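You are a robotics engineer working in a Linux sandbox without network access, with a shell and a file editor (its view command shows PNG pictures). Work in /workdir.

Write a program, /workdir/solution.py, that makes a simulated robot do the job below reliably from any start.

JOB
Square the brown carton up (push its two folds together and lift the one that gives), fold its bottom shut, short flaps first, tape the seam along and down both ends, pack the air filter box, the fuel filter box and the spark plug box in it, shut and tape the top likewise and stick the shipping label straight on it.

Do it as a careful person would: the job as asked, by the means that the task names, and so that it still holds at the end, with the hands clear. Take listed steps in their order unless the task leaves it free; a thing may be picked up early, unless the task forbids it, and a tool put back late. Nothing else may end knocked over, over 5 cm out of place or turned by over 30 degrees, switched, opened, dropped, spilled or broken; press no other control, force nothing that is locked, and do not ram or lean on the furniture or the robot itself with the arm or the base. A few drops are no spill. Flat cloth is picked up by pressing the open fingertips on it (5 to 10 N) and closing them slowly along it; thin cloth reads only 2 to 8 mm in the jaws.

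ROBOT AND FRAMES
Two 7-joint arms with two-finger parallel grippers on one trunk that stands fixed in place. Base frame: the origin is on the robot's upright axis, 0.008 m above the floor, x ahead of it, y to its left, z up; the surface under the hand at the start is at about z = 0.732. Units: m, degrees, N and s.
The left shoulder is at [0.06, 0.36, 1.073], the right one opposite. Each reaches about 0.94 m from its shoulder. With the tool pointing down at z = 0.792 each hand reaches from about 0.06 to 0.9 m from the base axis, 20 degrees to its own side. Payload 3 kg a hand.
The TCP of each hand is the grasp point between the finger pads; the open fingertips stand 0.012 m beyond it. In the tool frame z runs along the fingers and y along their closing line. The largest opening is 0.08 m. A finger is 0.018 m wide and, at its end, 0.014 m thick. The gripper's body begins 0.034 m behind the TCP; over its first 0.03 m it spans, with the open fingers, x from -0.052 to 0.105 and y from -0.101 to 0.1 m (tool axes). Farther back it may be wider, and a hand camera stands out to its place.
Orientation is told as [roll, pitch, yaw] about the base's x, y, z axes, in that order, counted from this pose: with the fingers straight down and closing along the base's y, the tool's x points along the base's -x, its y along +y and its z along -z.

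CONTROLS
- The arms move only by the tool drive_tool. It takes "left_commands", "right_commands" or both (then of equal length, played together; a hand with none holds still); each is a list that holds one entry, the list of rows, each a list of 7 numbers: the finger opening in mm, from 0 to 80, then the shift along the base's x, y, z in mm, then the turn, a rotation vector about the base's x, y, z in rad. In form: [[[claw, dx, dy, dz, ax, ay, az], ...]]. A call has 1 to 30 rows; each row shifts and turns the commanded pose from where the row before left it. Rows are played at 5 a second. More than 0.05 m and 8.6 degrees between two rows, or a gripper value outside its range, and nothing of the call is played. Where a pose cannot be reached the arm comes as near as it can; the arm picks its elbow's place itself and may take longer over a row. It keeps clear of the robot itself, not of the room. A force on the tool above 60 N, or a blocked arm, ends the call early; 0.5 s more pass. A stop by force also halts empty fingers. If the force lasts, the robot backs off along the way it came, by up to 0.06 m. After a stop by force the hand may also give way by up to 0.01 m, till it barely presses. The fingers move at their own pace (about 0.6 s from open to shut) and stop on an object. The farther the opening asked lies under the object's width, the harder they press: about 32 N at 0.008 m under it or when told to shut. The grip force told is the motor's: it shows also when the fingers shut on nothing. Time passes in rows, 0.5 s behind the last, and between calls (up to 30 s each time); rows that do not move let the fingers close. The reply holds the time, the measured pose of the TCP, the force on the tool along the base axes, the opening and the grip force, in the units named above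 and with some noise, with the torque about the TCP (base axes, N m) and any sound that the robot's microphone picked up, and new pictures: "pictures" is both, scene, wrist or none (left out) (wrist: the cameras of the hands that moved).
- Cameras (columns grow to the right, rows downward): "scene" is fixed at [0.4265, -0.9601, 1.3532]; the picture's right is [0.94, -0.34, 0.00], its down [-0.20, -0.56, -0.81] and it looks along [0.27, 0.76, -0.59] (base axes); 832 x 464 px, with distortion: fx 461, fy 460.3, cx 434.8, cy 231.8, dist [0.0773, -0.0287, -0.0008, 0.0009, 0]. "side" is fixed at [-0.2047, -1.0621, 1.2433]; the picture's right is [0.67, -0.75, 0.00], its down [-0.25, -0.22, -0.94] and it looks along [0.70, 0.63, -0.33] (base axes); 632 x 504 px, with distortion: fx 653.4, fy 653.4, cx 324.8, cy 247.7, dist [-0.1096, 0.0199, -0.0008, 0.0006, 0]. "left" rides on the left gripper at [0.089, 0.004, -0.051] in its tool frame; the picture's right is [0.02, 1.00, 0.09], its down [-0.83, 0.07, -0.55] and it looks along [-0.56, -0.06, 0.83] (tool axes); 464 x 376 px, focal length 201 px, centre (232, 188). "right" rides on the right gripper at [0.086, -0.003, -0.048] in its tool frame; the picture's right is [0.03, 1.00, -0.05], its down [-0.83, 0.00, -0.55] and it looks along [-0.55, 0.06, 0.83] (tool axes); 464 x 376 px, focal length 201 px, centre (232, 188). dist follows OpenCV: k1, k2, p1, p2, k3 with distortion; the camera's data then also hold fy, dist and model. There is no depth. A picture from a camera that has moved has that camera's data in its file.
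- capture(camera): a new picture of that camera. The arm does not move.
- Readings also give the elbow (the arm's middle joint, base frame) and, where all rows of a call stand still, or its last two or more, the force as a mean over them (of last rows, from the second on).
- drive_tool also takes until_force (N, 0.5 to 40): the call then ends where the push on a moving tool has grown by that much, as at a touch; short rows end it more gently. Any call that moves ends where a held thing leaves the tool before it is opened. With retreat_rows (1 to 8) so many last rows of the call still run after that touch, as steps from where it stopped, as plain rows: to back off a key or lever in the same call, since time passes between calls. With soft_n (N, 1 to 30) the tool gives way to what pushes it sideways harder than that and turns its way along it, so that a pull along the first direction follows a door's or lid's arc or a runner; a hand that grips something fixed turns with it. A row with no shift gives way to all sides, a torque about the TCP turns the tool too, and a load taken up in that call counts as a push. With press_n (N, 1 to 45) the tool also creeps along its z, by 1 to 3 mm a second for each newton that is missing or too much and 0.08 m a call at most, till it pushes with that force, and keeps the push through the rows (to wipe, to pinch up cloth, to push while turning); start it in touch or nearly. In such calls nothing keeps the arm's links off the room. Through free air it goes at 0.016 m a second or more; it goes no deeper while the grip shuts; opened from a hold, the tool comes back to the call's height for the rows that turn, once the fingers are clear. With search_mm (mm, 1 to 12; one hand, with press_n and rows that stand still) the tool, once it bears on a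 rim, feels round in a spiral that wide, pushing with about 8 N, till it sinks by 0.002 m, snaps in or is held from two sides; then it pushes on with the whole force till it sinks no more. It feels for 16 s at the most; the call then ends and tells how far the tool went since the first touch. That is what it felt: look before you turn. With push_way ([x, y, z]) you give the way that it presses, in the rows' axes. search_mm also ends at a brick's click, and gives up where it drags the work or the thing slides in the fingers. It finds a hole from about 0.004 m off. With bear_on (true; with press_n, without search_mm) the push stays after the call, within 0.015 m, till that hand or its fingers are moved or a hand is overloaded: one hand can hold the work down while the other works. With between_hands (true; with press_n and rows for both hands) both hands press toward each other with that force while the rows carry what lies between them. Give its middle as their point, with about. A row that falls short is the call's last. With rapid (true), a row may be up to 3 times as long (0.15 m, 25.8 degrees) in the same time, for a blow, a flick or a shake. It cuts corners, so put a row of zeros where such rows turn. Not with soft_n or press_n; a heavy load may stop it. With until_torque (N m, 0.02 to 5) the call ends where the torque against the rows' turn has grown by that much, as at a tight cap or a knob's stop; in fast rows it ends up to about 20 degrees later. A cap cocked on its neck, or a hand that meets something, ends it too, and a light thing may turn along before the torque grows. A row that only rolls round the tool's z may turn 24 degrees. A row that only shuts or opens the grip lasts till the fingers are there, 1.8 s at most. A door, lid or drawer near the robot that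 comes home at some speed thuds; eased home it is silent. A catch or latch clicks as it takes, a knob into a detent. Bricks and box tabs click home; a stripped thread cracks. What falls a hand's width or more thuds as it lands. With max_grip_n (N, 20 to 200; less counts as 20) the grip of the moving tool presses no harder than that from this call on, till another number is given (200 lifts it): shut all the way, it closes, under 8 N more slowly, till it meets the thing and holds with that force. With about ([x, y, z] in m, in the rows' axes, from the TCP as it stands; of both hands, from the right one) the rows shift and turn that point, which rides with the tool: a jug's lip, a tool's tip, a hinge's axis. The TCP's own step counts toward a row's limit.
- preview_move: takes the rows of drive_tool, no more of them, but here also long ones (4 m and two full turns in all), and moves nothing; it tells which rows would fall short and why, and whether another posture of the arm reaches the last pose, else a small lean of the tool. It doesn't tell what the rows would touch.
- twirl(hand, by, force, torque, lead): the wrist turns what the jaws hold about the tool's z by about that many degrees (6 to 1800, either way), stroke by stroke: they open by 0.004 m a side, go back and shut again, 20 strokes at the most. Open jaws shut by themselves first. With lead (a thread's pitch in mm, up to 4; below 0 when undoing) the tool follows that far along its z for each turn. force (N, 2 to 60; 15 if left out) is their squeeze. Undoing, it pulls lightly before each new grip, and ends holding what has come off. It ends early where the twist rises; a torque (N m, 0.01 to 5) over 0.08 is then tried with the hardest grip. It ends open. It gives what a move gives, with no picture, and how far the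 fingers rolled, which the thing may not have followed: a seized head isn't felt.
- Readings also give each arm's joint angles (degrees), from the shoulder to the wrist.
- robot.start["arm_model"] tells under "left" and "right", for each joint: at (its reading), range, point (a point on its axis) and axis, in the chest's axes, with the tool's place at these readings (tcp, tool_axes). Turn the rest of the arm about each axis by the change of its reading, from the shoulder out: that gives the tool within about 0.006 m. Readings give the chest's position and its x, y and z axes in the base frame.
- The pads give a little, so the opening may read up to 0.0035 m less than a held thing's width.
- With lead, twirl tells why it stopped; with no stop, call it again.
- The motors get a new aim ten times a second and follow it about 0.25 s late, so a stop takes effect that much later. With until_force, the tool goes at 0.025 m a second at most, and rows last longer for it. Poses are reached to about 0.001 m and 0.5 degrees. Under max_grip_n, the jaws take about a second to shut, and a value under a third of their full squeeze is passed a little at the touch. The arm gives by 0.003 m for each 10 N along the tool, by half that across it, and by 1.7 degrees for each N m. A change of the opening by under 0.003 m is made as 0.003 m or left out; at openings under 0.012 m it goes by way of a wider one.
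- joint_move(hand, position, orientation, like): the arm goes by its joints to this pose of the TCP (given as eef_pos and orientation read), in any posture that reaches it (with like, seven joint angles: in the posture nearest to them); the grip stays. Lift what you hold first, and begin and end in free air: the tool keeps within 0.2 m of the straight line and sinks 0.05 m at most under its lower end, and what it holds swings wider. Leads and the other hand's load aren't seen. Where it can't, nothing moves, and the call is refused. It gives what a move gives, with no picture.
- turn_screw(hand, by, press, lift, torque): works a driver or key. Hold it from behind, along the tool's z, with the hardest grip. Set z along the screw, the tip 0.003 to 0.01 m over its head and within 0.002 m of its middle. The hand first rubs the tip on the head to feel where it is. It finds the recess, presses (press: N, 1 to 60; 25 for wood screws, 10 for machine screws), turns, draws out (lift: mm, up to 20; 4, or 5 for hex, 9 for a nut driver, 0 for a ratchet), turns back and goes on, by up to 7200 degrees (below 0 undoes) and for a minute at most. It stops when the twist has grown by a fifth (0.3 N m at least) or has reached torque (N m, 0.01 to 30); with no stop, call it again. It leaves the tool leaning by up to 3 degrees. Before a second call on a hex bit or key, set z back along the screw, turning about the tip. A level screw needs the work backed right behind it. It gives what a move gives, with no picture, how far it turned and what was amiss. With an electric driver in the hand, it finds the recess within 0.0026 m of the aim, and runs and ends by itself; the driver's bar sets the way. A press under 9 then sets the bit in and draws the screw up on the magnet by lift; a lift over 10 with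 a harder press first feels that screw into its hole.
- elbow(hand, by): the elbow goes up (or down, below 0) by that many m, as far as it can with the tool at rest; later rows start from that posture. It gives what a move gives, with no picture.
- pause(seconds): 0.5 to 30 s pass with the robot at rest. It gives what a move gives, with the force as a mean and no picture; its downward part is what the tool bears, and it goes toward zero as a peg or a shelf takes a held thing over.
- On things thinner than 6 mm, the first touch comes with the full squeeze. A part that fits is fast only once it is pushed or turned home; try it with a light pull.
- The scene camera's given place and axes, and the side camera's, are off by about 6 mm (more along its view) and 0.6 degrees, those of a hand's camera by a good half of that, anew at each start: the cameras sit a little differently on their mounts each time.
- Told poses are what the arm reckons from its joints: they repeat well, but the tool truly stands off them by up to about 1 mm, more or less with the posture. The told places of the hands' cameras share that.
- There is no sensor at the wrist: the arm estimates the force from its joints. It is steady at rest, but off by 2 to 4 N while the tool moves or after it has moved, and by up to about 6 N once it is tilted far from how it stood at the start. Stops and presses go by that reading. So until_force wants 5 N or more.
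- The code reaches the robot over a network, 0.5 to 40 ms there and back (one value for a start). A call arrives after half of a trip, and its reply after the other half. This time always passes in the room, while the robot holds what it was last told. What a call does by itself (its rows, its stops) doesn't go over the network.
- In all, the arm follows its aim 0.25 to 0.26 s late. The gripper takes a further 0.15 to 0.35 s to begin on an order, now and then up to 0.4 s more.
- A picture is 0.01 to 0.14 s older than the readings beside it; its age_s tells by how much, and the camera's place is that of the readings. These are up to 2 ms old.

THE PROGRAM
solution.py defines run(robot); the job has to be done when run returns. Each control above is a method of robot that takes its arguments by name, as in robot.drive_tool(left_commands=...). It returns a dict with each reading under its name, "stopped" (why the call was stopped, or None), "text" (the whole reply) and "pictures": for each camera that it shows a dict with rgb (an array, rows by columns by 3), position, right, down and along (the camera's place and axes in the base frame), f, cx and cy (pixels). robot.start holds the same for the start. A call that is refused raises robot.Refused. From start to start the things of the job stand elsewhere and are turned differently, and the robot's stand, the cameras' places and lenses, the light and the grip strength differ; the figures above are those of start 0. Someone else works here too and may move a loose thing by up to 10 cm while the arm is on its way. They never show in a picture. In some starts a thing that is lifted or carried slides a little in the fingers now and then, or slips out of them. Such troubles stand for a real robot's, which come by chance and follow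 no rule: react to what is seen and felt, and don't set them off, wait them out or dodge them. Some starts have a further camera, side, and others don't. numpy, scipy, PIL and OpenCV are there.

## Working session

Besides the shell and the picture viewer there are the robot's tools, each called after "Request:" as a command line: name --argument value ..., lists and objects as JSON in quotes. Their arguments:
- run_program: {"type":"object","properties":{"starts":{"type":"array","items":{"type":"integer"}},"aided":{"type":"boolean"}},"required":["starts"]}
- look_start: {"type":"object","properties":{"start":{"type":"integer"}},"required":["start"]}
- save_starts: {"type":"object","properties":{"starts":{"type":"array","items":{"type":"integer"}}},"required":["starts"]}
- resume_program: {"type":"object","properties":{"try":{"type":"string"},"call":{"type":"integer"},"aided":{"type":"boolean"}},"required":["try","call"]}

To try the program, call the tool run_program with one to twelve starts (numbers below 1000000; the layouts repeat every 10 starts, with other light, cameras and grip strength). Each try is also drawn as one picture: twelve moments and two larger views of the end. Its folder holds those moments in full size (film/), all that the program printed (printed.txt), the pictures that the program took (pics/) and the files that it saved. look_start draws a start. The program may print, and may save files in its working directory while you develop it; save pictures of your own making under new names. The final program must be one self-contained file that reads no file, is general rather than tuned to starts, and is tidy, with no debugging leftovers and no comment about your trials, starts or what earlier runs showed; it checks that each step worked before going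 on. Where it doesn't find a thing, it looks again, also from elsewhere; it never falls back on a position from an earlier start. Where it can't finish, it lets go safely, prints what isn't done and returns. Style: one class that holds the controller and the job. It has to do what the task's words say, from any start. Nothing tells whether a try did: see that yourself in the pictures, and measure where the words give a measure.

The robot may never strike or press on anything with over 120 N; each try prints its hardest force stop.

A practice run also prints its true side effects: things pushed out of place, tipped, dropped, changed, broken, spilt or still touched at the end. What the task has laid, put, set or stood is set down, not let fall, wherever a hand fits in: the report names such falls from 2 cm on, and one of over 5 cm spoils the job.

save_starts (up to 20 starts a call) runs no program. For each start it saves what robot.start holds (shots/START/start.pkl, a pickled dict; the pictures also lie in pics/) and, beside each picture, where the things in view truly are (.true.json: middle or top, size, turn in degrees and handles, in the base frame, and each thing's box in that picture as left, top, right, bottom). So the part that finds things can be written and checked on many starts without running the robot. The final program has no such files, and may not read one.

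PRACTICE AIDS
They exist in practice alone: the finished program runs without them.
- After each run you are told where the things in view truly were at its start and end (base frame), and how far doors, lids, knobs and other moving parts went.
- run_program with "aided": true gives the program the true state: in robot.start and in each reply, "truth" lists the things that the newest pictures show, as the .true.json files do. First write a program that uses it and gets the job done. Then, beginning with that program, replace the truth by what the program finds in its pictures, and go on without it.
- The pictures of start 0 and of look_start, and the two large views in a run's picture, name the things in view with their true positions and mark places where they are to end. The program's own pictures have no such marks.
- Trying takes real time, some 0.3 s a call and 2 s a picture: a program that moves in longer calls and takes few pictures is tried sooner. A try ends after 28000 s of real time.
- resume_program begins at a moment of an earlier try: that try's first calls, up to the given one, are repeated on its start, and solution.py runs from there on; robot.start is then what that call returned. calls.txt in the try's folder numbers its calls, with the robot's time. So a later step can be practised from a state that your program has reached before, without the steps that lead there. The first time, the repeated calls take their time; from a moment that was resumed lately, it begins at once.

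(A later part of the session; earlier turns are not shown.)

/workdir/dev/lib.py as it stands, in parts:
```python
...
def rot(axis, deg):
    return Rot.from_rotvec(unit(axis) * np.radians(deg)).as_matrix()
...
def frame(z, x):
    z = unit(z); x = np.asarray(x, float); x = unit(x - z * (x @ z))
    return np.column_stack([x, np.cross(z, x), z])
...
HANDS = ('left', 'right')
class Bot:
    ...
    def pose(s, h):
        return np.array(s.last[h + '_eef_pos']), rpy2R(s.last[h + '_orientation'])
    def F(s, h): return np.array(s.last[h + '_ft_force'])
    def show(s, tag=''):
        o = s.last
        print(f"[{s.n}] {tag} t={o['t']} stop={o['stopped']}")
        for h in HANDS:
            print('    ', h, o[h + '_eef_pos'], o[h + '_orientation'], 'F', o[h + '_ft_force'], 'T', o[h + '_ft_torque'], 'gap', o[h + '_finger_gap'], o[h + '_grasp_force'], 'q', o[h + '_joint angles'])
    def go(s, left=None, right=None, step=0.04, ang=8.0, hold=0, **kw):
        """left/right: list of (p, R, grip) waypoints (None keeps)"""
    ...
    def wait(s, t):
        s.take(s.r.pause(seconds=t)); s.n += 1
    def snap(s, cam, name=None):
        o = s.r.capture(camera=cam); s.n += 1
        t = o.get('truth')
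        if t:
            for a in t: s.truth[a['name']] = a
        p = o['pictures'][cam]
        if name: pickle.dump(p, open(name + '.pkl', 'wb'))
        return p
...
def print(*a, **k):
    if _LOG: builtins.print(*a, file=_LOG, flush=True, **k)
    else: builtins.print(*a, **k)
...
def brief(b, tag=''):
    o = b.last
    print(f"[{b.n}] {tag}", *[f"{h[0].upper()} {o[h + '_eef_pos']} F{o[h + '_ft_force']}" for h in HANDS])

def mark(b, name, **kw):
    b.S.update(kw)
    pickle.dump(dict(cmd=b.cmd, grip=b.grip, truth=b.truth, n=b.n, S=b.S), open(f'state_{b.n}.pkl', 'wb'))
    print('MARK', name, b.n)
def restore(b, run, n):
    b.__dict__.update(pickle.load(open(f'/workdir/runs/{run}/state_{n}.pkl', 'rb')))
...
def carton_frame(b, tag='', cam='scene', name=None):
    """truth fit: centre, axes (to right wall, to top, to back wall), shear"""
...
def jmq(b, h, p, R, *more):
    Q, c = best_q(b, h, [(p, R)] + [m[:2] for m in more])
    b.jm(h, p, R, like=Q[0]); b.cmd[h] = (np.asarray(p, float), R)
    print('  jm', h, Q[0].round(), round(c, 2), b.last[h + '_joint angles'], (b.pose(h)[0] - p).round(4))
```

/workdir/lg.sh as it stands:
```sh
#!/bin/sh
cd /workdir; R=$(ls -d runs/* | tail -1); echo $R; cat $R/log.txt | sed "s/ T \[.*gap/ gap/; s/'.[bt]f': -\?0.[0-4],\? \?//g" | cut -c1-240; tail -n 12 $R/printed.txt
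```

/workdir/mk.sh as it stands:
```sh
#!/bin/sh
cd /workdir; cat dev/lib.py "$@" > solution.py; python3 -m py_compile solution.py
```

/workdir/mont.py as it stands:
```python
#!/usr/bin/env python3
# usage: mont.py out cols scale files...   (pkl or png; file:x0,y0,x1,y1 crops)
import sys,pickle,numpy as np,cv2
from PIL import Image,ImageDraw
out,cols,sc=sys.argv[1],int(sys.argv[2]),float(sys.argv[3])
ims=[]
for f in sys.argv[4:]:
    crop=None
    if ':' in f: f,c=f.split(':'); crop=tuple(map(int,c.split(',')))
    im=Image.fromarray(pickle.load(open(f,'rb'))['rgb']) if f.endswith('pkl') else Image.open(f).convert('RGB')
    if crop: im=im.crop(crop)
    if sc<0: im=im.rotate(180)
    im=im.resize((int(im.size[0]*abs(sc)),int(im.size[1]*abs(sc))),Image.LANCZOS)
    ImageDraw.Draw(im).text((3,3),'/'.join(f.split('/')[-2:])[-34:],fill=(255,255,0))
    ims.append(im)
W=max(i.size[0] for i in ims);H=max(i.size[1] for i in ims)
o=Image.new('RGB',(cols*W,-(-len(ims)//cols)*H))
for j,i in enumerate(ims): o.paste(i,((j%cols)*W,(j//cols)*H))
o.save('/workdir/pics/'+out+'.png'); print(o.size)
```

View /workdir/pics/m.png

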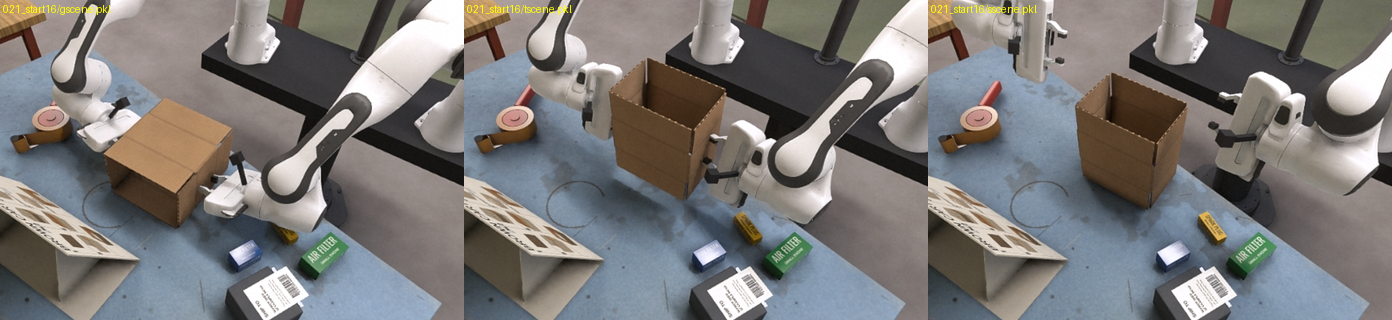

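```bash
cd /workdir
cat > dev/e13.py <<'EOF'
def short_pose(H, u, side, du, dz, lean=20):
    out = side * u; t = np.radians(lean); z = -np.cos(t) * Z - np.sin(t) * out
    R = frame(z, -np.cross(Z, u)); yin = -np.cos(t) * out + np.sin(t) * Z
    return H + out * (0.11 + du) + dz * Z - 0.0117 * z - 0.04 * yin, R, 80
def on_flap(phi, r=0.026):
    t = np.radians(phi); return -r * np.sin(t) + 0.0035 * np.cos(t), r * np.cos(t) + 0.0035 * np.sin(t)
def run(robot):
    b = Bot(robot); restore(b, '021_start16', 35); zt = 0.746
    C, R, th = carton_frame(b); u = R[:, 0]; H = C + 0.047 * Z
    both = lambda L, **k: b.go(left=[short_pose(H, u, -1, *a) for a in L], right=[short_pose(H, u, 1, *a) for a in L], **k)
    for h, sd in (('left', -1), ('right', 1)): jmq(b, h, *short_pose(H, u, sd, 0.07, 0.12)[:2])
    both([(0.06, 0.03)], hold=2); brief(b)
    both([(-0.015, 0.025), on_flap(70), on_flap(90)], step=0.006, hold=2); brief(b); carton_frame(b, name='a')
    for phi in (100, 110, 120, 130, 140, 150):
        both([on_flap(phi)], step=0.003, hold=2); brief(b, phi); carton_frame(b, name='b')
        if max(np.linalg.norm(b.F(h)) for h in HANDS) > 9: break
    both([on_flap(90), (-0.02, 0.06)], step=0.006); carton_frame(b, 'free')
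    both([on_flap(90), on_flap(phi - 20), on_flap(phi - 5)], step=0.006); carton_frame(b, 'again'); b.wait(30)
    both([on_flap(90), (-0.02, 0.06), (0.06, 0.13)], step=0.01); carton_frame(b, 'free', name='c')
    mark(b, 'short')
EOF
./mk.sh dev/e13.py
```

```text
(no output)
```

Request:
resume_program --try "021_start16" --call 35 --aided true

```text
start 16: the program ran to its end; ended at 174 s after 15 calls; force stops 0; side effects: none; picture: runs/022_start16/film.png
truly, at the start (base frame, m): brown carton middle [0.703, -0.138, 0.747], turned -86.0 degrees; air filter box middle [0.68, 0.252, 0.765], turned 167.0 degrees; brown carton inside top [0.658, -0.141, 0.824], turned -86.0 degrees; fuel filter box middle [0.796, 0.106, 0.765], turned 158.0 degrees; spark plug box middle [0.667, 0.14, 0.759], turned 64.0 degrees; shipping label middle [0.857, 0.215, 0.821], turned -112.0 degrees; brown carton back bottom flap middle [0.625, -0.294, 0.756], turned to 0.0 degrees (shut 90.0, open 0.0); brown carton right bottom flap middle [0.632, -0.328, 0.75], turned to -0.0 degrees (shut 90.0, open 0.0); brown carton back wall middle [0.714, -0.287, 0.756], turned to 178.0 degrees (shut 90.0, open 0.0); brown carton right wall middle [0.716, -0.322, 0.75], turned to 2.0 degrees (shut 90.0, open 0.0); brown carton front bottom flap middle [0.614, -0.144, 0.747], turned to 0.0 degrees (shut 90.0, open 0.0); brown carton left bottom flap middle [0.616, -0.109, 0.754], turned to 0.0 degrees (shut 90.0, open 0.0); brown carton back top flap middle [0.802, -0.281, 0.756], turned to 0.0 degrees (shut 90.0, open 0.0); brown carton left wall middle [0.7, -0.103, 0.754], turned to 2.0 degrees (shut 90.0, open 0.0); brown carton right top flap middle [0.801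, -0.316, 0.75], turned to -0.0 degrees (shut 90.0, open 0.0); label feeder middle [0.881, 0.205, 0.783], turned -112.0 degrees
truly, at the end (base frame, m): brown carton middle [0.564, -0.148, 0.872], turned -86.0 degrees; air filter box middle [0.68, 0.252, 0.765], turned 167.0 degrees; brown carton inside top [0.64, -0.143, 0.917], turned -86.0 degrees; fuel filter box middle [0.796, 0.106, 0.765], turned 158.0 degrees; spark plug box middle [0.667, 0.14, 0.759], turned 64.0 degrees; shipping label middle [0.857, 0.215, 0.821], turned -112.0 degrees; brown carton right bottom flap middle [0.647, -0.225, 0.943], turned to 51.3 degrees (shut 90.0, open 0.0); brown carton left bottom flap middle [0.634, -0.06, 0.944], turned to 48.1 degrees (shut 90.0, open 0.0); brown carton right wall middle [0.649, -0.254, 0.872], turned to 89.6 degrees (shut 90.0, open 0.0); brown carton left wall middle [0.632, -0.031, 0.872], turned to 89.6 degrees (shut 90.0, open 0.0); brown carton back bottom flap middle [0.717, -0.138, 0.961], turned to 0.0 degrees (shut 90.0, open 0.0); brown carton front bottom flap middle [0.564, -0.148, 0.961], turned to 0.0 degrees (shut 90.0, open 0.0); brown carton right top flap middle [0.649, -0.254, 0.787], turned to 0.0 degrees (shut 90.0, open 0.0); brown carton left top flap middle [0.632, -0.031, 0.787], turned to -0.0 degrees (shut 90.0, open 0.0); brown carton back wall middle [0.717, -0.138, 0.872], turned to 90.4 degrees (shut 90.0, open 0.0); brown carton back top flap middle [0.717, -0.138, 0.783], turned to 0.6 degrees (shut 90.0, open 0.0)
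truly, parts that move: brown carton back bottom flap turns from 90 (shut) to 0 (open) degrees: 0 at the start, 0 to 0 on the way, 0 at the end; brown carton right bottom flap turns from 90 (shut) to 0 (open) degrees: -0 at the start, -0 to 88.6 on the way, 51.3 at the end; brown carton back wall turns from 90 (shut) to 0 (open) degrees: 178 at the start, 87.5 to 178 on the way, 90.4 at the end; brown carton right wall turns from 90 (shut) to 0 (open) degrees: 2 at the start, 2 to 92.5 on the way, 89.6 at the end; brown carton front bottom flap turns from 90 (shut) to 0 (open) degrees: 0 at the start, 0 to 0 on the way, 0 at the end; brown carton left bottom flap turns from 90 (shut) to 0 (open) degrees: 0 at the start, 0 to 87.1 on the way, 48.1 at the end; brown carton back top flap turns from 90 (shut) to 0 (open) degrees: 0 at the start, -0.2 to 1 on the way, 0.6 at the end; brown carton left wall turns from 90 (shut) to 0 (open) degrees: 2 at the start, 2 to 92.5 on the way, 89.6 at the end
```

```bash
cd /workdir && ./lg.sh; R=$(ls -d runs/* | tail -1); python3 mont.py m 3 0.8 $R/{a,b,c}scene.pkl:180,0,760,400
```

```text
runs/022_start16
   TEXT ['taken']
  CARTON  [ 0.6405 -0.1405  0.872 ] u [ 0.068 -0.998  0.   ] top [ 0.001 -0.    -1.   ] th 90.8 {'ft': 1.1}
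  jm left [ 22.  12.   0. 111.  23.  50.  12.] 0.01 [22.2, 11.9, 0.3, 111.2, 23.6, 50.1, 12.2] [0.0002 0.0006 0.0001]
  jm right [ -7.  12.   1. 109.  22.  65. -20.] 0.01 [-7.4, 11.9, 2.0, 108.8, 21.4, 64.4, -19.4] [-0.0002 -0.0001 -0.0007]
[39]  L [0.6263, 0.0708, 0.946] F[0.7, 2.5, -0.8] R [0.655, -0.3519, 0.9462] F[0.5, 0.6, -1.4]
[40]  L [0.633, -0.013, 0.9233] F[-0.2, 10.3, 6.4] R [0.65, -0.2686, 0.9229] F[3.0, -6.6, 5.1]
  CARTON  [ 0.6415 -0.1433  0.872 ] u [ 0.068 -0.998  0.   ] top [-0.001 -0.    -1.   ] th 89.8 {'bt': 0.9, 'lb': 76.9, 'rb': 79.3}
[42] 100 L [0.633, -0.0136, 0.9189] F[-0.9, 6.4, 7.1] R [0.6501, -0.268, 0.9181] F[1.9, -6.1, 6.0]
  CARTON  [ 0.6415 -0.1433  0.872 ] u [ 0.068 -0.998  0.   ] top [-0.001 -0.    -1.   ] th 89.8 {'bt': 1.0, 'lb': 87.1, 'rb': 88.6}
  CARTON free [ 0.6404 -0.1427  0.872 ] u [ 0.073 -0.997 -0.   ] top [ 0.  0. -1.] th 89.7 {'ft': 0.8, 'lb': 43.8, 'rb': 44.5}
  CARTON again [ 0.6403 -0.1427  0.8721] u [ 0.073 -0.997 -0.   ] top [-0.001 -0.    -1.   ] th 89.6 {'bt': 0.6, 'lb': 83.6, 'rb': 87.3}
  CARTON free [ 0.6405 -0.1427  0.872 ] u [ 0.075 -0.997 -0.   ] top [-0.001 -0.    -1.   ] th 89.6 {'bt': 0.6, 'lb': 48.1, 'rb': 51.3}
MARK short 50
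(1392, 320)
```

View /workdir/pics/m.png

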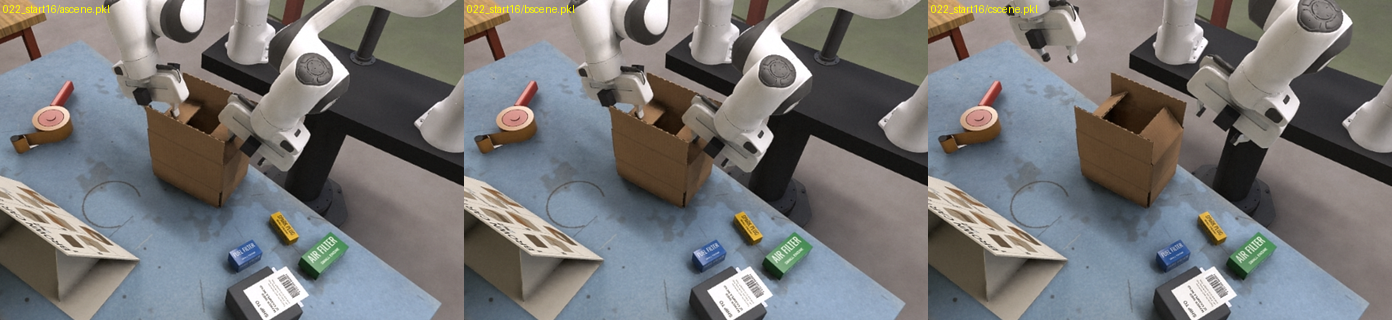

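```bash
cd /workdir && cat > dev/e13.py <<'EOF'
def short_pose(H, u, side, du, dz, lean=20):
    out = side * u; t = np.radians(lean); z = -np.cos(t) * Z - np.sin(t) * out
    R = frame(z, -np.cross(Z, u)); yin = -np.cos(t) * out + np.sin(t) * Z
    return H + out * (0.11 + du) + dz * Z - 0.0117 * z - 0.04 * yin, R, 80
def on_flap(phi, r=0.028, lean=20):
    t = np.radians(phi); l = np.radians(lean); k = 0.0125 * (phi < 90 - lean); r += k
    return -r * np.sin(t) + 0.0035 * np.cos(t) + k * np.cos(l), r * np.cos(t) + 0.0035 * np.sin(t) - k * np.sin(l)
def run(robot):
    b = Bot(robot); restore(b, '021_start16', 35); zt = 0.746
    C, R, th = carton_frame(b); u = R[:, 0]; H = C + 0.047 * Z
    both = lambda L, **k: b.go(left=[short_pose(H, u, -1, *a) for a in L], right=[short_pose(H, u, 1, *a) for a in L], **k)
    for h, sd in (('left', -1), ('right', 1)): jmq(b, h, *short_pose(H, u, sd, 0.07, 0.12)[:2])
    both([(0.06, 0.04)], hold=2); brief(b)
    both([on_flap(p) for p in range(0, 91, 10)], step=0.008, hold=2); brief(b); carton_frame(b, name='a')
    for phi in range(100, 180, 10):
        both([on_flap(phi)], step=0.003, hold=2); brief(b, phi); carton_frame(b, name='b')
        if max(np.linalg.norm(b.F(h)) for h in HANDS) > 17: break
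    both([on_flap(phi - 10)], step=0.006); carton_frame(b, 'again'); b.wait(30)
    both([on_flap(p) for p in range(phi - 10, 70, -10)] + [(-0.02, 0.06), (0.06, 0.13)], step=0.01); carton_frame(b, 'free', name='c')
    mark(b, 'short')
EOF
./mk.sh dev/e13.py
```

```text
(no output)
```

Request:
resume_program --try "021_start16" --call 35 --aided true

```text
start 16: the program ran to its end; ended at 179 s after 27 calls; force stops 0; side effects: none; picture: runs/023_start16/film.png
truly, at the start (base frame, m): brown carton middle [0.703, -0.138, 0.747], turned -86.0 degrees; air filter box middle [0.68, 0.252, 0.765], turned 167.0 degrees; brown carton inside top [0.658, -0.141, 0.824], turned -86.0 degrees; fuel filter box middle [0.796, 0.106, 0.765], turned 158.0 degrees; spark plug box middle [0.667, 0.14, 0.759], turned 64.0 degrees; shipping label middle [0.857, 0.215, 0.821], turned -112.0 degrees; brown carton back bottom flap middle [0.625, -0.294, 0.756], turned to 0.0 degrees (shut 90.0, open 0.0); brown carton right bottom flap middle [0.632, -0.328, 0.75], turned to -0.0 degrees (shut 90.0, open 0.0); brown carton back wall middle [0.714, -0.287, 0.756], turned to 178.0 degrees (shut 90.0, open 0.0); brown carton right wall middle [0.716, -0.322, 0.75], turned to 2.0 degrees (shut 90.0, open 0.0); brown carton front bottom flap middle [0.614, -0.144, 0.747], turned to 0.0 degrees (shut 90.0, open 0.0); brown carton left bottom flap middle [0.616, -0.109, 0.754], turned to 0.0 degrees (shut 90.0, open 0.0); brown carton back top flap middle [0.802, -0.281, 0.756], turned to 0.0 degrees (shut 90.0, open 0.0); brown carton left wall middle [0.7, -0.103, 0.754], turned to 2.0 degrees (shut 90.0, open 0.0); brown carton right top flap middle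 [0.801, -0.316, 0.75], turned to -0.0 degrees (shut 90.0, open 0.0); label feeder middle [0.881, 0.205, 0.783], turned -112.0 degrees
truly, at the end (base frame, m): brown carton middle [0.564, -0.146, 0.872], turned -86.0 degrees; air filter box middle [0.68, 0.252, 0.765], turned 167.0 degrees; brown carton inside top [0.64, -0.14, 0.917], turned -86.0 degrees; fuel filter box middle [0.796, 0.106, 0.765], turned 158.0 degrees; spark plug box middle [0.667, 0.14, 0.759], turned 64.0 degrees; shipping label middle [0.857, 0.215, 0.821], turned -112.0 degrees; brown carton right bottom flap middle [0.646, -0.214, 0.921], turned to 86.6 degrees (shut 90.0, open 0.0); brown carton left bottom flap middle [0.635, -0.067, 0.921], turned to 86.9 degrees (shut 90.0, open 0.0); brown carton left wall middle [0.633, -0.029, 0.872], turned to 89.8 degrees (shut 90.0, open 0.0); brown carton right wall middle [0.648, -0.252, 0.872], turned to 89.8 degrees (shut 90.0, open 0.0); brown carton back bottom flap middle [0.717, -0.135, 0.961], turned to 0.0 degrees (shut 90.0, open 0.0); brown carton front bottom flap middle [0.564, -0.146, 0.961], turned to 0.0 degrees (shut 90.0, open 0.0); brown carton left top flap middle [0.633, -0.029, 0.787], turned to -0.0 degrees (shut 90.0, open 0.0); brown carton right top flap middle [0.648, -0.252, 0.787], turned to 0.0 degrees (shut 90.0, open 0.0); brown carton back wall middle [0.717, -0.135, 0.872], turned to 90.2 degrees (shut 90.0, open 0.0); brown carton front top flap middle [0.565, -0.146, 0.783], turned to 1.2 degrees (shut 90.0, open 0.0)
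truly, parts that move: brown carton back bottom flap turns from 90 (shut) to 0 (open) degrees: 0 at the start, 0 to 0 on the way, 0 at the end; brown carton right bottom flap turns from 90 (shut) to 0 (open) degrees: -0 at the start, -0 to 155.8 on the way, 86.6 at the end; brown carton back wall turns from 90 (shut) to 0 (open) degrees: 178 at the start, 89.2 to 178 on the way, 90.2 at the end; brown carton right wall turns from 90 (shut) to 0 (open) degrees: 2 at the start, 2 to 90.8 on the way, 89.8 at the end; brown carton front bottom flap turns from 90 (shut) to 0 (open) degrees: 0 at the start, 0 to 0 on the way, 0 at the end; brown carton left bottom flap turns from 90 (shut) to 0 (open) degrees: 0 at the start, 0 to 156.3 on the way, 86.9 at the end; brown carton back top flap turns from 90 (shut) to 0 (open) degrees: 0 at the start, -0.2 to 0 on the way, -0.2 at the end; brown carton left wall turns from 90 (shut) to 0 (open) degrees: 2 at the start, 2 to 90.8 on the way, 89.8 at the end
```

```bash
cd /workdir && ./lg.sh; R=$(ls -d runs/* | tail -1); python3 mont.py m 3 0.8 $R/{a,b,c}scene.pkl:180,0,760,400
```

```text
runs/023_start16
   TEXT ['taken']
  CARTON  [ 0.6405 -0.1405  0.872 ] u [ 0.068 -0.998  0.   ] top [ 0.001 -0.    -1.   ] th 90.8 {'ft': 1.1}
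  jm left [ 22.  12.   0. 111.  23.  50.  12.] 0.01 [21.6, 11.9, 1.0, 111.1, 23.1, 50.2, 12.7] [-0.0003  0.0003  0.0001]
  jm right [ -7.  12.   1. 109.  22.  65. -20.] 0.01 [-7.4, 11.9, 1.9, 108.6, 21.7, 64.7, -19.5] [-0.0002 -0.0001  0.0003]
[39]  L [0.626, 0.0704, 0.9557] F[1.0, 2.7, -0.9] R [0.6552, -0.3518, 0.9562] F[-0.1, 0.5, -1.0]
[40]  L [0.6337, -0.0141, 0.9232] F[-0.3, 7.3, 5.6] R [0.6499, -0.2665, 0.9232] F[1.1, -5.4, 4.3]
  CARTON  [ 0.6418 -0.1405  0.872 ] u [ 0.063 -0.998  0.   ] top [ 0.001 -0.    -1.   ] th 90.4 {'ft': 0.8, 'lb': 78.9, 'rb': 78.8}
[42] 100 L [0.6336, -0.0145, 0.9187] F[0.1, 6.6, 6.2] R [0.6495, -0.2655, 0.9187] F[2.1, -4.4, 4.4]
  CARTON  [ 0.6416 -0.1405  0.872 ] u [ 0.062 -0.998  0.   ] top [ 0. -0. -1.] th 90.4 {'ft': 0.9, 'lb': 88.7, 'rb': 87.6}
[44] 110 L [0.6336, -0.0145, 0.9141] F[0.6, 6.0, 8.9] R [0.6498, -0.2657, 0.9137] F[0.4, -3.3, 5.0]
  CARTON  [ 0.6418 -0.1405  0.872 ] u [ 0.063 -0.998  0.   ] top [ 0.001 -0.    -1.   ] th 90.4 {'ft': 0.9, 'lb': 97.9, 'rb': 97.7}
[46] 120 L [0.6333, -0.0144, 0.9108] F[2.1, 5.3, 9.4] R [0.6494, -0.2662, 0.9099] F[0.3, -0.7, 5.9]
  CARTON  [ 0.6416 -0.1405  0.872 ] u [ 0.062 -0.998  0.   ] top [ 0. -0. -1.] th 90.4 {'ft': 1.0, 'lb': 105.5, 'rb': 105.8}
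[48] 130 L [0.6333, -0.0125, 0.906] F[2.7, 2.8, 7.9] R [0.6498, -0.2678, 0.9047] F[-1.4, 0.2, 6.8]
  CARTON  [ 0.6416 -0.1405  0.872 ] u [ 0.062 -0.998  0.   ] top [ 0. -0. -1.] th 90.4 {'ft': 1.0, 'lb': 115.5, 'rb': 116.6}
[50] 140 L [0.6326, -0.0104, 0.9014] F[3.1, 1.8, 7.2] R [0.6497, -0.27, 0.9004] F[-0.7, 1.2, 6.0]
  CARTON  [ 0.6412 -0.1405  0.872 ] u [ 0.064 -0.998  0.   ] top [ 0.001 -0.    -1.   ] th 90.3 {'ft': 1.2, 'lb': 126.0, 'rb': 125.9}
[52] 150 L [0.6321, -0.0078, 0.898] F[3.7, -0.9, 5.8] R [0.6495, -0.2727, 0.897] F[0.0, 4.4, 5.2]
  CARTON  [ 0.6408 -0.1405  0.872 ] u [ 0.064 -0.998  0.   ] top [ 0.001 -0.    -1.   ] th 90.3 {'ft': 1.4, 'lb': 135.1, 'rb': 134.5}
[54] 160 L [0.6316, -0.004, 0.8948] F[4.4, -1.5, 6.3] R [0.6498, -0.2767, 0.8931] F[-0.1, 5.2, 3.6]
  CARTON  [ 0.6408 -0.1405  0.872 ] u [ 0.064 -0.998  0.   ] top [ 0.001 -0.    -1.   ] th 90.2 {'ft': 1.6, 'lb': 145.8, 'rb': 145.6}
[56] 170 L [0.6305, 0.0001, 0.892] F[1.9, -1.9, 5.5] R [0.65, -0.2809, 0.8904] F[0.9, 5.9, 0.7]
  CARTON  [ 0.6405 -0.1405  0.872 ] u [ 0.068 -0.998  0.   ] top [ 0.001 -0.    -1.   ] th 90.0 {'ft': 1.6, 'lb': 156.3, 'rb': 155.8}
  CARTON again [ 0.6405 -0.1405  0.872 ] u [ 0.068 -0.998  0.   ] top [ 0.001 -0.    -1.   ] th 90.0 {'ft': 1.4, 'lb': 148.0, 'rb': 147.6}
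  CARTON free [ 0.6405 -0.1405  0.872 ] u [ 0.069 -0.998  0.   ] top [ 0.001 -0.    -1.   ] th 89.8 {'ft': 1.2, 'lb': 86.9, 'rb': 86.6}
MARK short 62
(1392, 320)
```

```bash
cd /workdir
cat > dev/e14.py <<'EOF'
def long_pose(H, u, side, sw, beta, gap, op, r=0.055, de=15):
    w = np.cross(Z, u) * sw; t = np.radians(beta); rad = np.cos(t) * Z - np.sin(t) * w
    de = np.radians(de); R = frame(-side * u * np.cos(de) - rad * np.sin(de), rad)
    return H + 0.0767 * w + r * rad + side * u * (0.11 + gap), R, op
def fold_long(b, C, u, top=75):
    H = C + 0.0505 * Z
    both = lambda L, **k: b.go(left=[long_pose(H, u, -1, 1, *a) for a in L], right=[long_pose(H, u, 1, -1, *a) for a in L], **k)
    for h, sd in (('left', -1), ('right', 1)):
        p, R, _ = long_pose(H, u, sd, -sd, 0, 0.08, 50); jmq(b, h, p + 0.05 * Z, R, long_pose(H, u, sd, -sd, top, 0, 50))
    both([(0, 0.03, 50), (0, -0.012, 50)], step=0.02); both([(0, -0.012, 0)], hold=2, max_grip_n=20); brief(b); carton_frame(b, name='a')
    both([(t, -0.012, 0) for t in range(5, top + 1, 5)], hold=2); b.show(); carton_frame(b, name='b')
    b.wait(20)
    both([(t, -0.012, 0) for t in range(top - 5, 44, -5)]); both([(45, -0.012, 30)], hold=1); both([(45, 0.06, 30)], step=0.02, max_grip_n=200)
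    carton_frame(b, name='c')
def run(robot):
    b = Bot(robot); restore(b, '023_start16', 62); zt = 0.746
    C, R, th = carton_frame(b); u = R[:, 0]
    fold_long(b, C, u)
    b.go(left=(b.cmd['left'][0] + 0.12 * Z, None), right=(b.cmd['right'][0] + 0.12 * Z, None))
    mark(b, 'long')
    C, R, th = carton_frame(b); u = R[:, 0]; H = C + 0.0522 * Z
    jmq(b, 'left', H + 0.15 * Z, frame(-Z, -u))
    b.go(left=(H + 0.06 * Z, None, 80), hold=2); brief(b)
    for dz in (0.02, 0.005, 0.0, -0.004, -0.008, -0.012):
        b.go(left=(H + (0.0117 + dz) * Z, None, 80), step=0.005, hold=2); brief(b, dz); carton_frame(b, name='d')
    b.wait(30); brief(b)
    b.go(left=(H + 0.12 * Z, None, 80), step=0.01); carton_frame(b, name='e')
    mark(b, 'pressed')
EOF
./mk.sh dev/e14.py
```

```text
(no output)
```

Request:
resume_program --try "023_start16" --call 62 --aided true

```text
start 16: the program ran to its end; ended at 267 s after 32 calls; force stops 0; side effects: none; picture: runs/024_start16/film.png
truly, at the start (base frame, m): brown carton middle [0.703, -0.138, 0.747], turned -86.0 degrees; air filter box middle [0.68, 0.252, 0.765], turned 167.0 degrees; brown carton inside top [0.658, -0.141, 0.824], turned -86.0 degrees; fuel filter box middle [0.796, 0.106, 0.765], turned 158.0 degrees; spark plug box middle [0.667, 0.14, 0.759], turned 64.0 degrees; shipping label middle [0.857, 0.215, 0.821], turned -112.0 degrees; brown carton back bottom flap middle [0.625, -0.294, 0.756], turned to 0.0 degrees (shut 90.0, open 0.0); brown carton right bottom flap middle [0.632, -0.328, 0.75], turned to -0.0 degrees (shut 90.0, open 0.0); brown carton back wall middle [0.714, -0.287, 0.756], turned to 178.0 degrees (shut 90.0, open 0.0); brown carton right wall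 middle [0.716, -0.322, 0.75], turned to 2.0 degrees (shut 90.0, open 0.0); brown carton front bottom flap middle [0.614, -0.144, 0.747], turned to 0.0 degrees (shut 90.0, open 0.0); brown carton left bottom flap middle [0.616, -0.109, 0.754], turned to 0.0 degrees (shut 90.0, open 0.0); brown carton back top flap middle [0.802, -0.281, 0.756], turned to 0.0 degrees (shut 90.0, open 0.0); brown carton left wall middle [0.7, -0.103, 0.754], turned to 2.0 degrees (shut 90.0, open 0.0); brown carton right top flap middle [0.801, -0.316, 0.75], turned to -0.0 degrees (shut 90.0, open 0.0); label feeder middle [0.881, 0.205, 0.783], turned -112.0 degrees
truly, at the end (base frame, m): brown carton middle [0.562, -0.146, 0.872], turned -86.0 degrees; air filter box middle [0.68, 0.252, 0.765], turned 167.0 degrees; brown carton inside top [0.639, -0.14, 0.917], turned -86.0 degrees; fuel filter box middle [0.796, 0.106, 0.765], turned 158.0 degrees; spark plug box middle [0.667, 0.14, 0.759], turned 64.0 degrees; shipping label middle [0.857, 0.215, 0.821], turned -112.0 degrees; brown carton back bottom flap middle [0.685, -0.138, 0.946], turned to 52.9 degrees (shut 90.0, open 0.0); brown carton front bottom flap middle [0.593, -0.144, 0.946], turned to 53.3 degrees (shut 90.0, open 0.0); brown carton left bottom flap middle [0.634, -0.067, 0.921], turned to 87.3 degrees (shut 90.0, open 0.0); brown carton right bottom flap middle [0.644, -0.214, 0.921], turned to 87.3 degrees (shut 90.0, open 0.0); brown carton back wall middle [0.716, -0.136, 0.872], turned to 90.2 degrees (shut 90.0, open 0.0); brown carton left wall middle [0.631, -0.029, 0.872], turned to 89.8 degrees (shut 90.0, open 0.0); brown carton right wall middle [0.647, -0.252, 0.872], turned to 89.8 degrees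 (shut 90.0, open 0.0); brown carton back top flap middle [0.715, -0.136, 0.783], turned to 0.1 degrees (shut 90.0, open 0.0); brown carton front top flap middle [0.563, -0.146, 0.783], turned to 1.6 degrees (shut 90.0, open 0.0); brown carton left top flap middle [0.631, -0.029, 0.787], turned to -0.0 degrees (shut 90.0, open 0.0)
truly, parts that move: brown carton back bottom flap turns from 90 (shut) to 0 (open) degrees: 0 at the start, 0 to 89.8 on the way, 52.9 at the end; brown carton right bottom flap turns from 90 (shut) to 0 (open) degrees: -0 at the start, -0 to 155.8 on the way, 87.3 at the end; brown carton back wall turns from 90 (shut) to 0 (open) degrees: 178 at the start, 89.2 to 178 on the way, 90.2 at the end; brown carton right wall turns from 90 (shut) to 0 (open) degrees: 2 at the start, 2 to 90.8 on the way, 89.8 at the end; brown carton front bottom flap turns from 90 (shut) to 0 (open) degrees: 0 at the start, 0 to 90.3 on the way, 53.3 at the end; brown carton left bottom flap turns from 90 (shut) to 0 (open) degrees: 0 at the start, 0 to 156.3 on the way, 87.3 at the end; brown carton back top flap turns from 90 (shut) to 0 (open) degrees: 0 at the start, -0.2 to 1 on the way, 0.1 at the end; brown carton left wall turns from 90 (shut) to 0 (open) degrees: 2 at the start, 2 to 90.8 on the way, 89.8 at the end
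```

```bash
cd /workdir && ./lg.sh; R=$(ls -d runs/* | tail -1); python3 mont.py m 3 0.8 $R/{a,b,c,d,e}scene.pkl:180,0,760,400
```

```text
runs/024_start16
   TEXT ['taken']
  CARTON  [ 0.6405 -0.1405  0.872 ] u [ 0.069 -0.998  0.   ] top [ 0.001 -0.    -1.   ] th 89.8 {'ft': 1.2, 'lb': 86.9, 'rb': 86.6}
  jm left [ 16.  29.  -4. 100.  90.  69.  53.] 0.18 [14.0, 28.8, -1.8, 100.3, 88.7, 68.6, 53.5] [0.     0.0003 0.0002]
  jm right [-12.  16.  -7. 118.  64.  97.  41.] 0.41 [-13.4, 16.0, -6.0, 118.3, 64.5, 96.1, 41.1] [ 0.0003  0.0003 -0.0004]
[67]  L [0.7108, -0.0376, 0.9777] F[1.7, 3.3, -1.0] R [0.5704, -0.2434, 0.9777] F[2.2, 1.9, -0.9]
  CARTON  [ 0.6405 -0.1404  0.872 ] u [ 0.069 -0.998 -0.   ] top [-0.001  0.    -1.   ] th 89.9 {'lb': 86.9, 'rb': 86.6}
[69]  t=194.2 stop=None
     left [0.6587, -0.0414, 0.9414] [-85.5, 15.4, 19.8] F [2.7, 3.6, 9.1] gap 0.004 22.0 q [21.9, 34.0, 3.0, 108.8, 123.5, 60.7, -45.2]
     right [0.6234, -0.2401, 0.9415] [-85.3, 15.9, -160.1] F [-1.4, 0.5, 11.0] gap 0.004 22.5 q [-7.4, 40.4, -1.5, 98.0, 66.7, 104.7, 111.2]
  CARTON  [ 0.6412 -0.1405  0.872 ] u [ 0.074 -0.997 -0.   ] top [-0.001 -0.    -1.   ] th 89.8 {'bb': 70.1, 'bt': 1.0, 'fb': 69.9, 'lb': 88.5, 'rb': 88.5}
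  CARTON  [ 0.6405 -0.1407  0.872 ] u [ 0.067 -0.998 -0.   ] top [ 0.001  0.    -1.   ] th 89.9 {'bb': 40.4, 'fb': 40.3, 'ft': 1.0, 'lb': 86.9, 'rb': 86.6}
MARK long 76
  CARTON  [ 0.6405 -0.1407  0.872 ] u [ 0.067 -0.998 -0.   ] top [-0.001  0.    -1.   ] th 89.9 {'bb': 40.4, 'bt': 0.7, 'fb': 40.3, 'lb': 86.9, 'rb': 86.6}
  jm left [ 41.  48.   0.  45.  -0.  86. -45.] 0.0 [41.2, 48.0, -0.9, 45.7, 0.9, 86.3, -45.6] [ 0.     -0.0002 -0.0001]
[79]  L [0.6403, -0.1406, 0.9842] F[1.2, 1.8, 0.4] R [0.6139, -0.3125, 1.0813] F[2.3, 1.6, -0.2]
[80] 0.02 L [0.6413, -0.1409, 0.9626] F[1.1, 3.1, 11.2] R [0.6137, -0.3127, 1.0817] F[2.2, 1.8, -0.1]
  CARTON  [ 0.6403 -0.1408  0.872 ] u [ 0.067 -0.998  0.   ] top [-0.001 -0.    -1.   ] th 89.9 {'bb': 54.7, 'bt': 0.7, 'fb': 56.2, 'ft': 1.0, 'lb': 87.5, 'rb': 87.4}
[82] 0.005 L [0.6418, -0.1414, 0.9519] F[3.0, 2.9, 15.6] R [0.6135, -0.3128, 1.0818] F[2.0, 1.7, 0.0]
  CARTON  [ 0.6395 -0.1408  0.872 ] u [ 0.067 -0.998  0.   ] top [ 0. -0. -1.] th 89.9 {'bb': 66.2, 'fb': 69.4, 'ft': 1.7, 'lb': 88.4, 'rb': 88.4}
[84] 0.0 L [0.6417, -0.1415, 0.9476] F[2.9, 3.4, 18.5] R [0.6135, -0.3127, 1.0818] F[2.2, 1.7, -0.3]
  CARTON  [ 0.6395 -0.1408  0.872 ] u [ 0.067 -0.998  0.   ] top [ 0. -0. -1.] th 89.9 {'bb': 71.7, 'bt': 0.5, 'fb': 75.2, 'ft': 1.6, 'lb': 88.8, 'rb': 88.7}
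[86] -0.004 L [0.6417, -0.1415, 0.9433] F[2.6, 2.9, 17.1] R [0.6135, -0.3127, 1.0818] F[2.1, 1.6, 0.0]
  CARTON  [ 0.6395 -0.1408  0.872 ] u [ 0.067 -0.998  0.   ] top [ 0. -0. -1.] th 89.9 {'bb': 78.6, 'bt': 0.5, 'fb': 81.2, 'ft': 1.6, 'lb': 89.1, 'rb': 89.1}
[88] -0.008 L [0.6417, -0.1414, 0.9393] F[2.0, 1.7, 16.9] R [0.6136, -0.3127, 1.0818] F[2.2, 1.8, -0.1]
  CARTON  [ 0.6395 -0.1408  0.872 ] u [ 0.067 -0.998  0.   ] top [ 0. -0. -1.] th 89.9 {'bb': 85.4, 'bt': 0.5, 'fb': 87.2, 'ft': 1.6, 'lb': 89.5, 'rb': 89.5}
[90] -0.012 L [0.6417, -0.1415, 0.9366] F[1.0, 1.9, 20.2] R [0.6135, -0.3127, 1.0818] F[2.1, 1.6, -0.1]
  CARTON  [ 0.6395 -0.1408  0.872 ] u [ 0.067 -0.998  0.   ] top [ 0. -0. -1.] th 89.9 {'bb': 89.5, 'bt': 0.6, 'fb': 90.3, 'ft': 1.6, 'lb': 90.0, 'rb': 90.0}
[92]  L [0.6418, -0.1415, 0.9366] F[1.5, 1.5, 20.1] R [0.6135, -0.3127, 1.0818] F[2.3, 1.8, -0.2]
  CARTON  [ 0.639  -0.1408  0.872 ] u [ 0.07  -0.998  0.   ] top [-0. -0. -1.] th 89.8 {'bb': 52.9, 'fb': 53.3, 'ft': 1.6, 'lb': 87.3, 'rb': 87.3}
MARK pressed 94
(1392, 640)
```

View /workdir/pics/m.png

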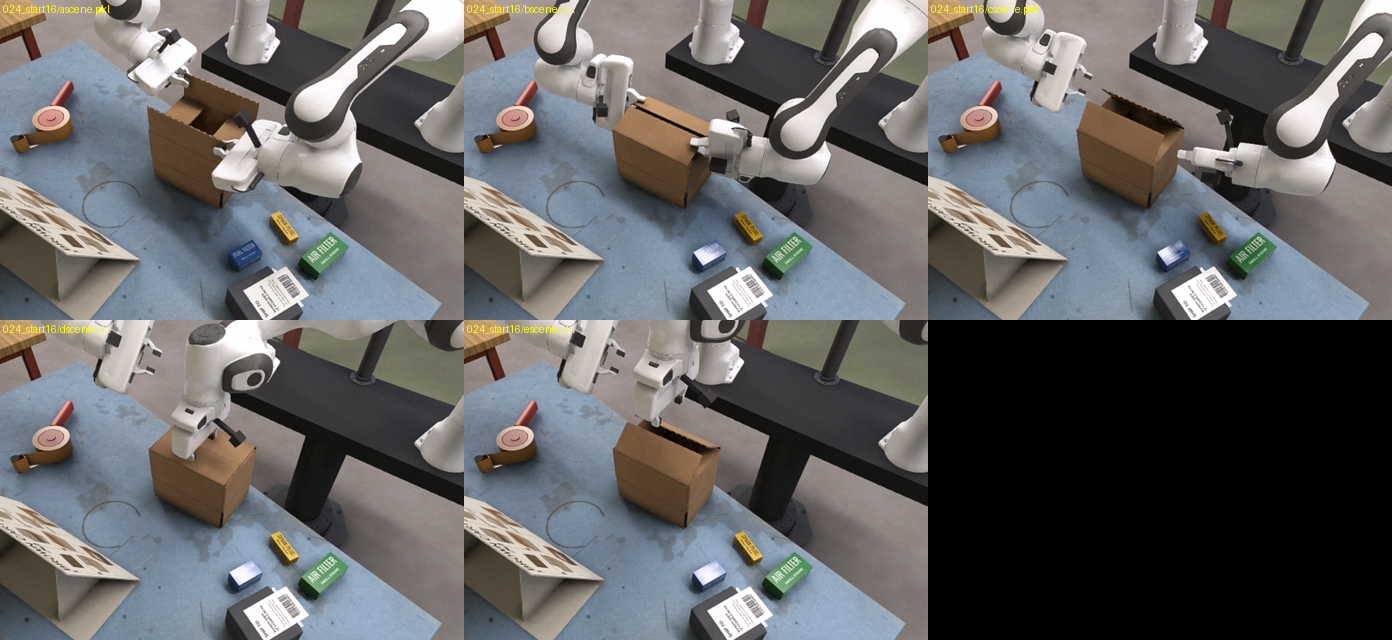

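```bash
cd /workdir
cat > dev/e15.py <<'EOF'
ROLLER = np.array([0.235, -0.030, 0.0])
def pick_gun(b, gam=25):
    b.snap('scene'); g = b.truth['red tape gun']; Hd = np.array(g['handles'][0]); G = rot(Z, g['yaw']); a = G[:, 0]
    t = np.radians(gam); R = frame(-np.cos(t) * Z + np.sin(t) * a, -a); P = Hd + 0.015 * a
    jmq(b, 'right', P + 0.2 * Z, R); b.go(right=(P + 0.06 * Z, R, 60)); b.go(right=(P, R, 60), step=0.01)
    b.go(right=(P, R, 0), hold=2); b.go(right=(P + 0.25 * Z, R, 0), step=0.02)
    b.S.update(gp=G.T @ (P - Hd), gR=G.T @ R, home=(Hd, G))
def gun_pose(b, roller, t, psi):
    c, s = np.cos(np.radians(psi)), np.sin(np.radians(psi)); a = -(c * t + s * Z); n = -s * t + c * Z
    G = np.column_stack([a, n, np.cross(a, n)])
    return roller + G @ (b.S['gp'] - ROLLER), G @ b.S['gR'], 0
def pics(b, n, cams='scene,right,left'):
    brief(b, n); carton_frame(b, n, cam=cams, name=n)
    print('   ', {k: v for k, v in b.truth.items() if 'tape' in k and 'gun' not in k})
def run(robot):
    b = Bot(robot); restore(b, '024_start16', 94); zt = 0.746
    C, R, th = carton_frame(b); u = R[:, 0]; H = C + 0.0522 * Z; t = -u
    pick_gun(b)
    GP = lambda s, dz, psi: gun_pose(b, H + t * s + dz * Z, t, psi)
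    jmq(b, 'right', *GP(-0.22, 0.03, 100)[:2], GP(-0.125, -0.045, 100), GP(0, 0.012, 70), GP(0.125, -0.04, 40))
    b.go(left=(H + 0.08 * t + 0.07 * Z, None, 80)); b.go(left=(H + 0.08 * t - 0.001 * Z, None, 80), step=0.008, hold=1)
    b.go(right=GP(-0.15, -0.045, 100), hold=2); b.show(); pics(b, 'a')
    mark(b, 'ready', H=H, t=t)
    b.go(right=GP(-0.12, -0.045, 100), until_force=5, step=0.003); print('touch', (b.pose('right')[0] - GP(0, 0, 100)[0]) @ t); pics(b, 'b')
    s = (b.pose('right')[0] - GP(0, 0, 100)[0]) @ t + 0.004
    b.go(right=GP(s, -0.004, 100), step=0.004, hold=2); pics(b, 'c')
    r = 0.009
    b.go(right=[GP(s + r - r * np.cos(k), -0.001 + r * np.sin(k), 100) for k in np.radians([0, 22, 45, 68, 90])] + [GP(-0.07, 0.008, 100)], step=0.004, hold=2); pics(b, 'd')
    mark(b, 'ontop')
EOF
./mk.sh dev/e15.py
```

```text
(no output)
```

Request:
resume_program --try "024_start16" --call 94 --aided true

```text
start 16: the program crashed; ended at 267 s after 2 calls; force stops 0; side effects: none; picture: runs/025_start16/film.png
truly, at the start (base frame, m): brown carton middle [0.703, -0.138, 0.747], turned -86.0 degrees; air filter box middle [0.68, 0.252, 0.765], turned 167.0 degrees; brown carton inside top [0.658, -0.141, 0.824], turned -86.0 degrees; fuel filter box middle [0.796, 0.106, 0.765], turned 158.0 degrees; spark plug box middle [0.667, 0.14, 0.759], turned 64.0 degrees; shipping label middle [0.857, 0.215, 0.821], turned -112.0 degrees; brown carton back bottom flap middle [0.625, -0.294, 0.756], turned to 0.0 degrees (shut 90.0, open 0.0); brown carton right bottom flap middle [0.632, -0.328, 0.75], turned to -0.0 degrees (shut 90.0, open 0.0); brown carton back wall middle [0.714, -0.287, 0.756], turned to 178.0 degrees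 (shut 90.0, open 0.0); brown carton right wall middle [0.716, -0.322, 0.75], turned to 2.0 degrees (shut 90.0, open 0.0); brown carton front bottom flap middle [0.614, -0.144, 0.747], turned to 0.0 degrees (shut 90.0, open 0.0); brown carton left bottom flap middle [0.616, -0.109, 0.754], turned to 0.0 degrees (shut 90.0, open 0.0); brown carton back top flap middle [0.802, -0.281, 0.756], turned to 0.0 degrees (shut 90.0, open 0.0); brown carton left wall middle [0.7, -0.103, 0.754], turned to 2.0 degrees (shut 90.0, open 0.0); brown carton right top flap middle [0.801, -0.316, 0.75], turned to -0.0 degrees (shut 90.0, open 0.0); label feeder middle [0.881, 0.205, 0.783], turned -112.0 degrees
truly, at the end (base frame, m): brown carton middle [0.562, -0.146, 0.872], turned -86.0 degrees; air filter box middle [0.68, 0.252, 0.765], turned 167.0 degrees; brown carton inside top [0.639, -0.14, 0.917], turned -86.0 degrees; fuel filter box middle [0.796, 0.106, 0.765], turned 158.0 degrees; spark plug box middle [0.667, 0.14, 0.759], turned 64.0 degrees; shipping label middle [0.857, 0.215, 0.821], turned -112.0 degrees; brown carton back bottom flap middle [0.685, -0.138, 0.946], turned to 52.9 degrees (shut 90.0, open 0.0); brown carton front bottom flap middle [0.593, -0.144, 0.946], turned to 53.3 degrees (shut 90.0, open 0.0); brown carton left bottom flap middle [0.634, -0.067, 0.921], turned to 87.3 degrees (shut 90.0, open 0.0); brown carton right bottom flap middle [0.644, -0.214, 0.921], turned to 87.3 degrees (shut 90.0, open 0.0); brown carton back wall middle [0.716, -0.136, 0.872], turned to 90.2 degrees (shut 90.0, open 0.0); brown carton left wall middle [0.631, -0.029, 0.872], turned to 89.8 degrees (shut 90.0, open 0.0); brown carton right wall middle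 [0.647, -0.252, 0.872], turned to 89.8 degrees (shut 90.0, open 0.0); brown carton back top flap middle [0.715, -0.136, 0.783], turned to 0.1 degrees (shut 90.0, open 0.0); brown carton front top flap middle [0.563, -0.146, 0.783], turned to 1.6 degrees (shut 90.0, open 0.0); brown carton left top flap middle [0.631, -0.029, 0.787], turned to -0.0 degrees (shut 90.0, open 0.0)
truly, parts that move: brown carton back bottom flap turns from 90 (shut) to 0 (open) degrees: 0 at the start, 0 to 89.8 on the way, 52.9 at the end; brown carton right bottom flap turns from 90 (shut) to 0 (open) degrees: -0 at the start, -0 to 90 on the way, 87.3 at the end; brown carton back wall turns from 90 (shut) to 0 (open) degrees: 178 at the start, 90.1 to 178 on the way, 90.2 at the end; brown carton right wall turns from 90 (shut) to 0 (open) degrees: 2 at the start, 2 to 89.9 on the way, 89.8 at the end; brown carton front bottom flap turns from 90 (shut) to 0 (open) degrees: 0 at the start, 0 to 90.3 on the way, 53.3 at the end; brown carton left bottom flap turns from 90 (shut) to 0 (open) degrees: 0 at the start, 0 to 90 on the way, 87.3 at the end; brown carton back top flap turns from 90 (shut) to 0 (open) degrees: 0 at the start, 0 to 1 on the way, 0.1 at the end; brown carton left wall turns from 90 (shut) to 0 (open) degrees: 2 at the start, 2 to 89.9 on the way, 89.8 at the end
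Traceback (most recent call last):
  File "solution.py", line 212, in run
    pick_gun(b)
    ~~~~~~~~^^^
  File "solution.py", line 197, in pick_gun
    b.snap('scene'); g = b.truth['red tape gun']; Hd = np.array(g['handles'][0]); G = rot(Z, g['yaw']); a = G[:, 0]
                         ~~~~~~~^^^^^^^^^^^^^^^^
KeyError: 'red tape gun'
```

```bash
cd /workdir && ./lg.sh; R=$(ls -d runs/* | tail -1); python3 mont.py m 4 0.85 $R/{a,b,c,d}scene.pkl:200,0,664,376 $R/{a,b,c,d}right.pkl
```

```text
runs/025_start16
   TEXT ['taken']
  CARTON  [ 0.639  -0.1408  0.872 ] u [ 0.07  -0.998  0.   ] top [-0. -0. -1.] th 89.8 {'bb': 52.9, 'fb': 53.3, 'ft': 1.6, 'lb': 87.3, 'rb': 87.3}
Traceback (most recent call last):
  File "solution.py", line 212, in run
    pick_gun(b)
    ~~~~~~~~^^^
  File "solution.py", line 197, in pick_gun
    b.snap('scene'); g = b.truth['red tape gun']; Hd = np.array(g['handles'][0]); G = rot(Z, g['yaw']); a = G[:, 0]
                         ~~~~~~~^^^^^^^^^^^^^^^^
KeyError: 'red tape gun'Traceback (most recent call last):
  File "/workdir/mont.py", line 10, in <module>
    im=Image.fromarray(pickle.load(open(f,'rb'))['rgb']) if f.endswith('pkl') else Image.open(f).convert('RGB')
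                                   ~~~~^^^^^^^^
FileNotFoundError: [Errno 2] No such file or directory: 'runs/025_start16/ascene.pkl'
```

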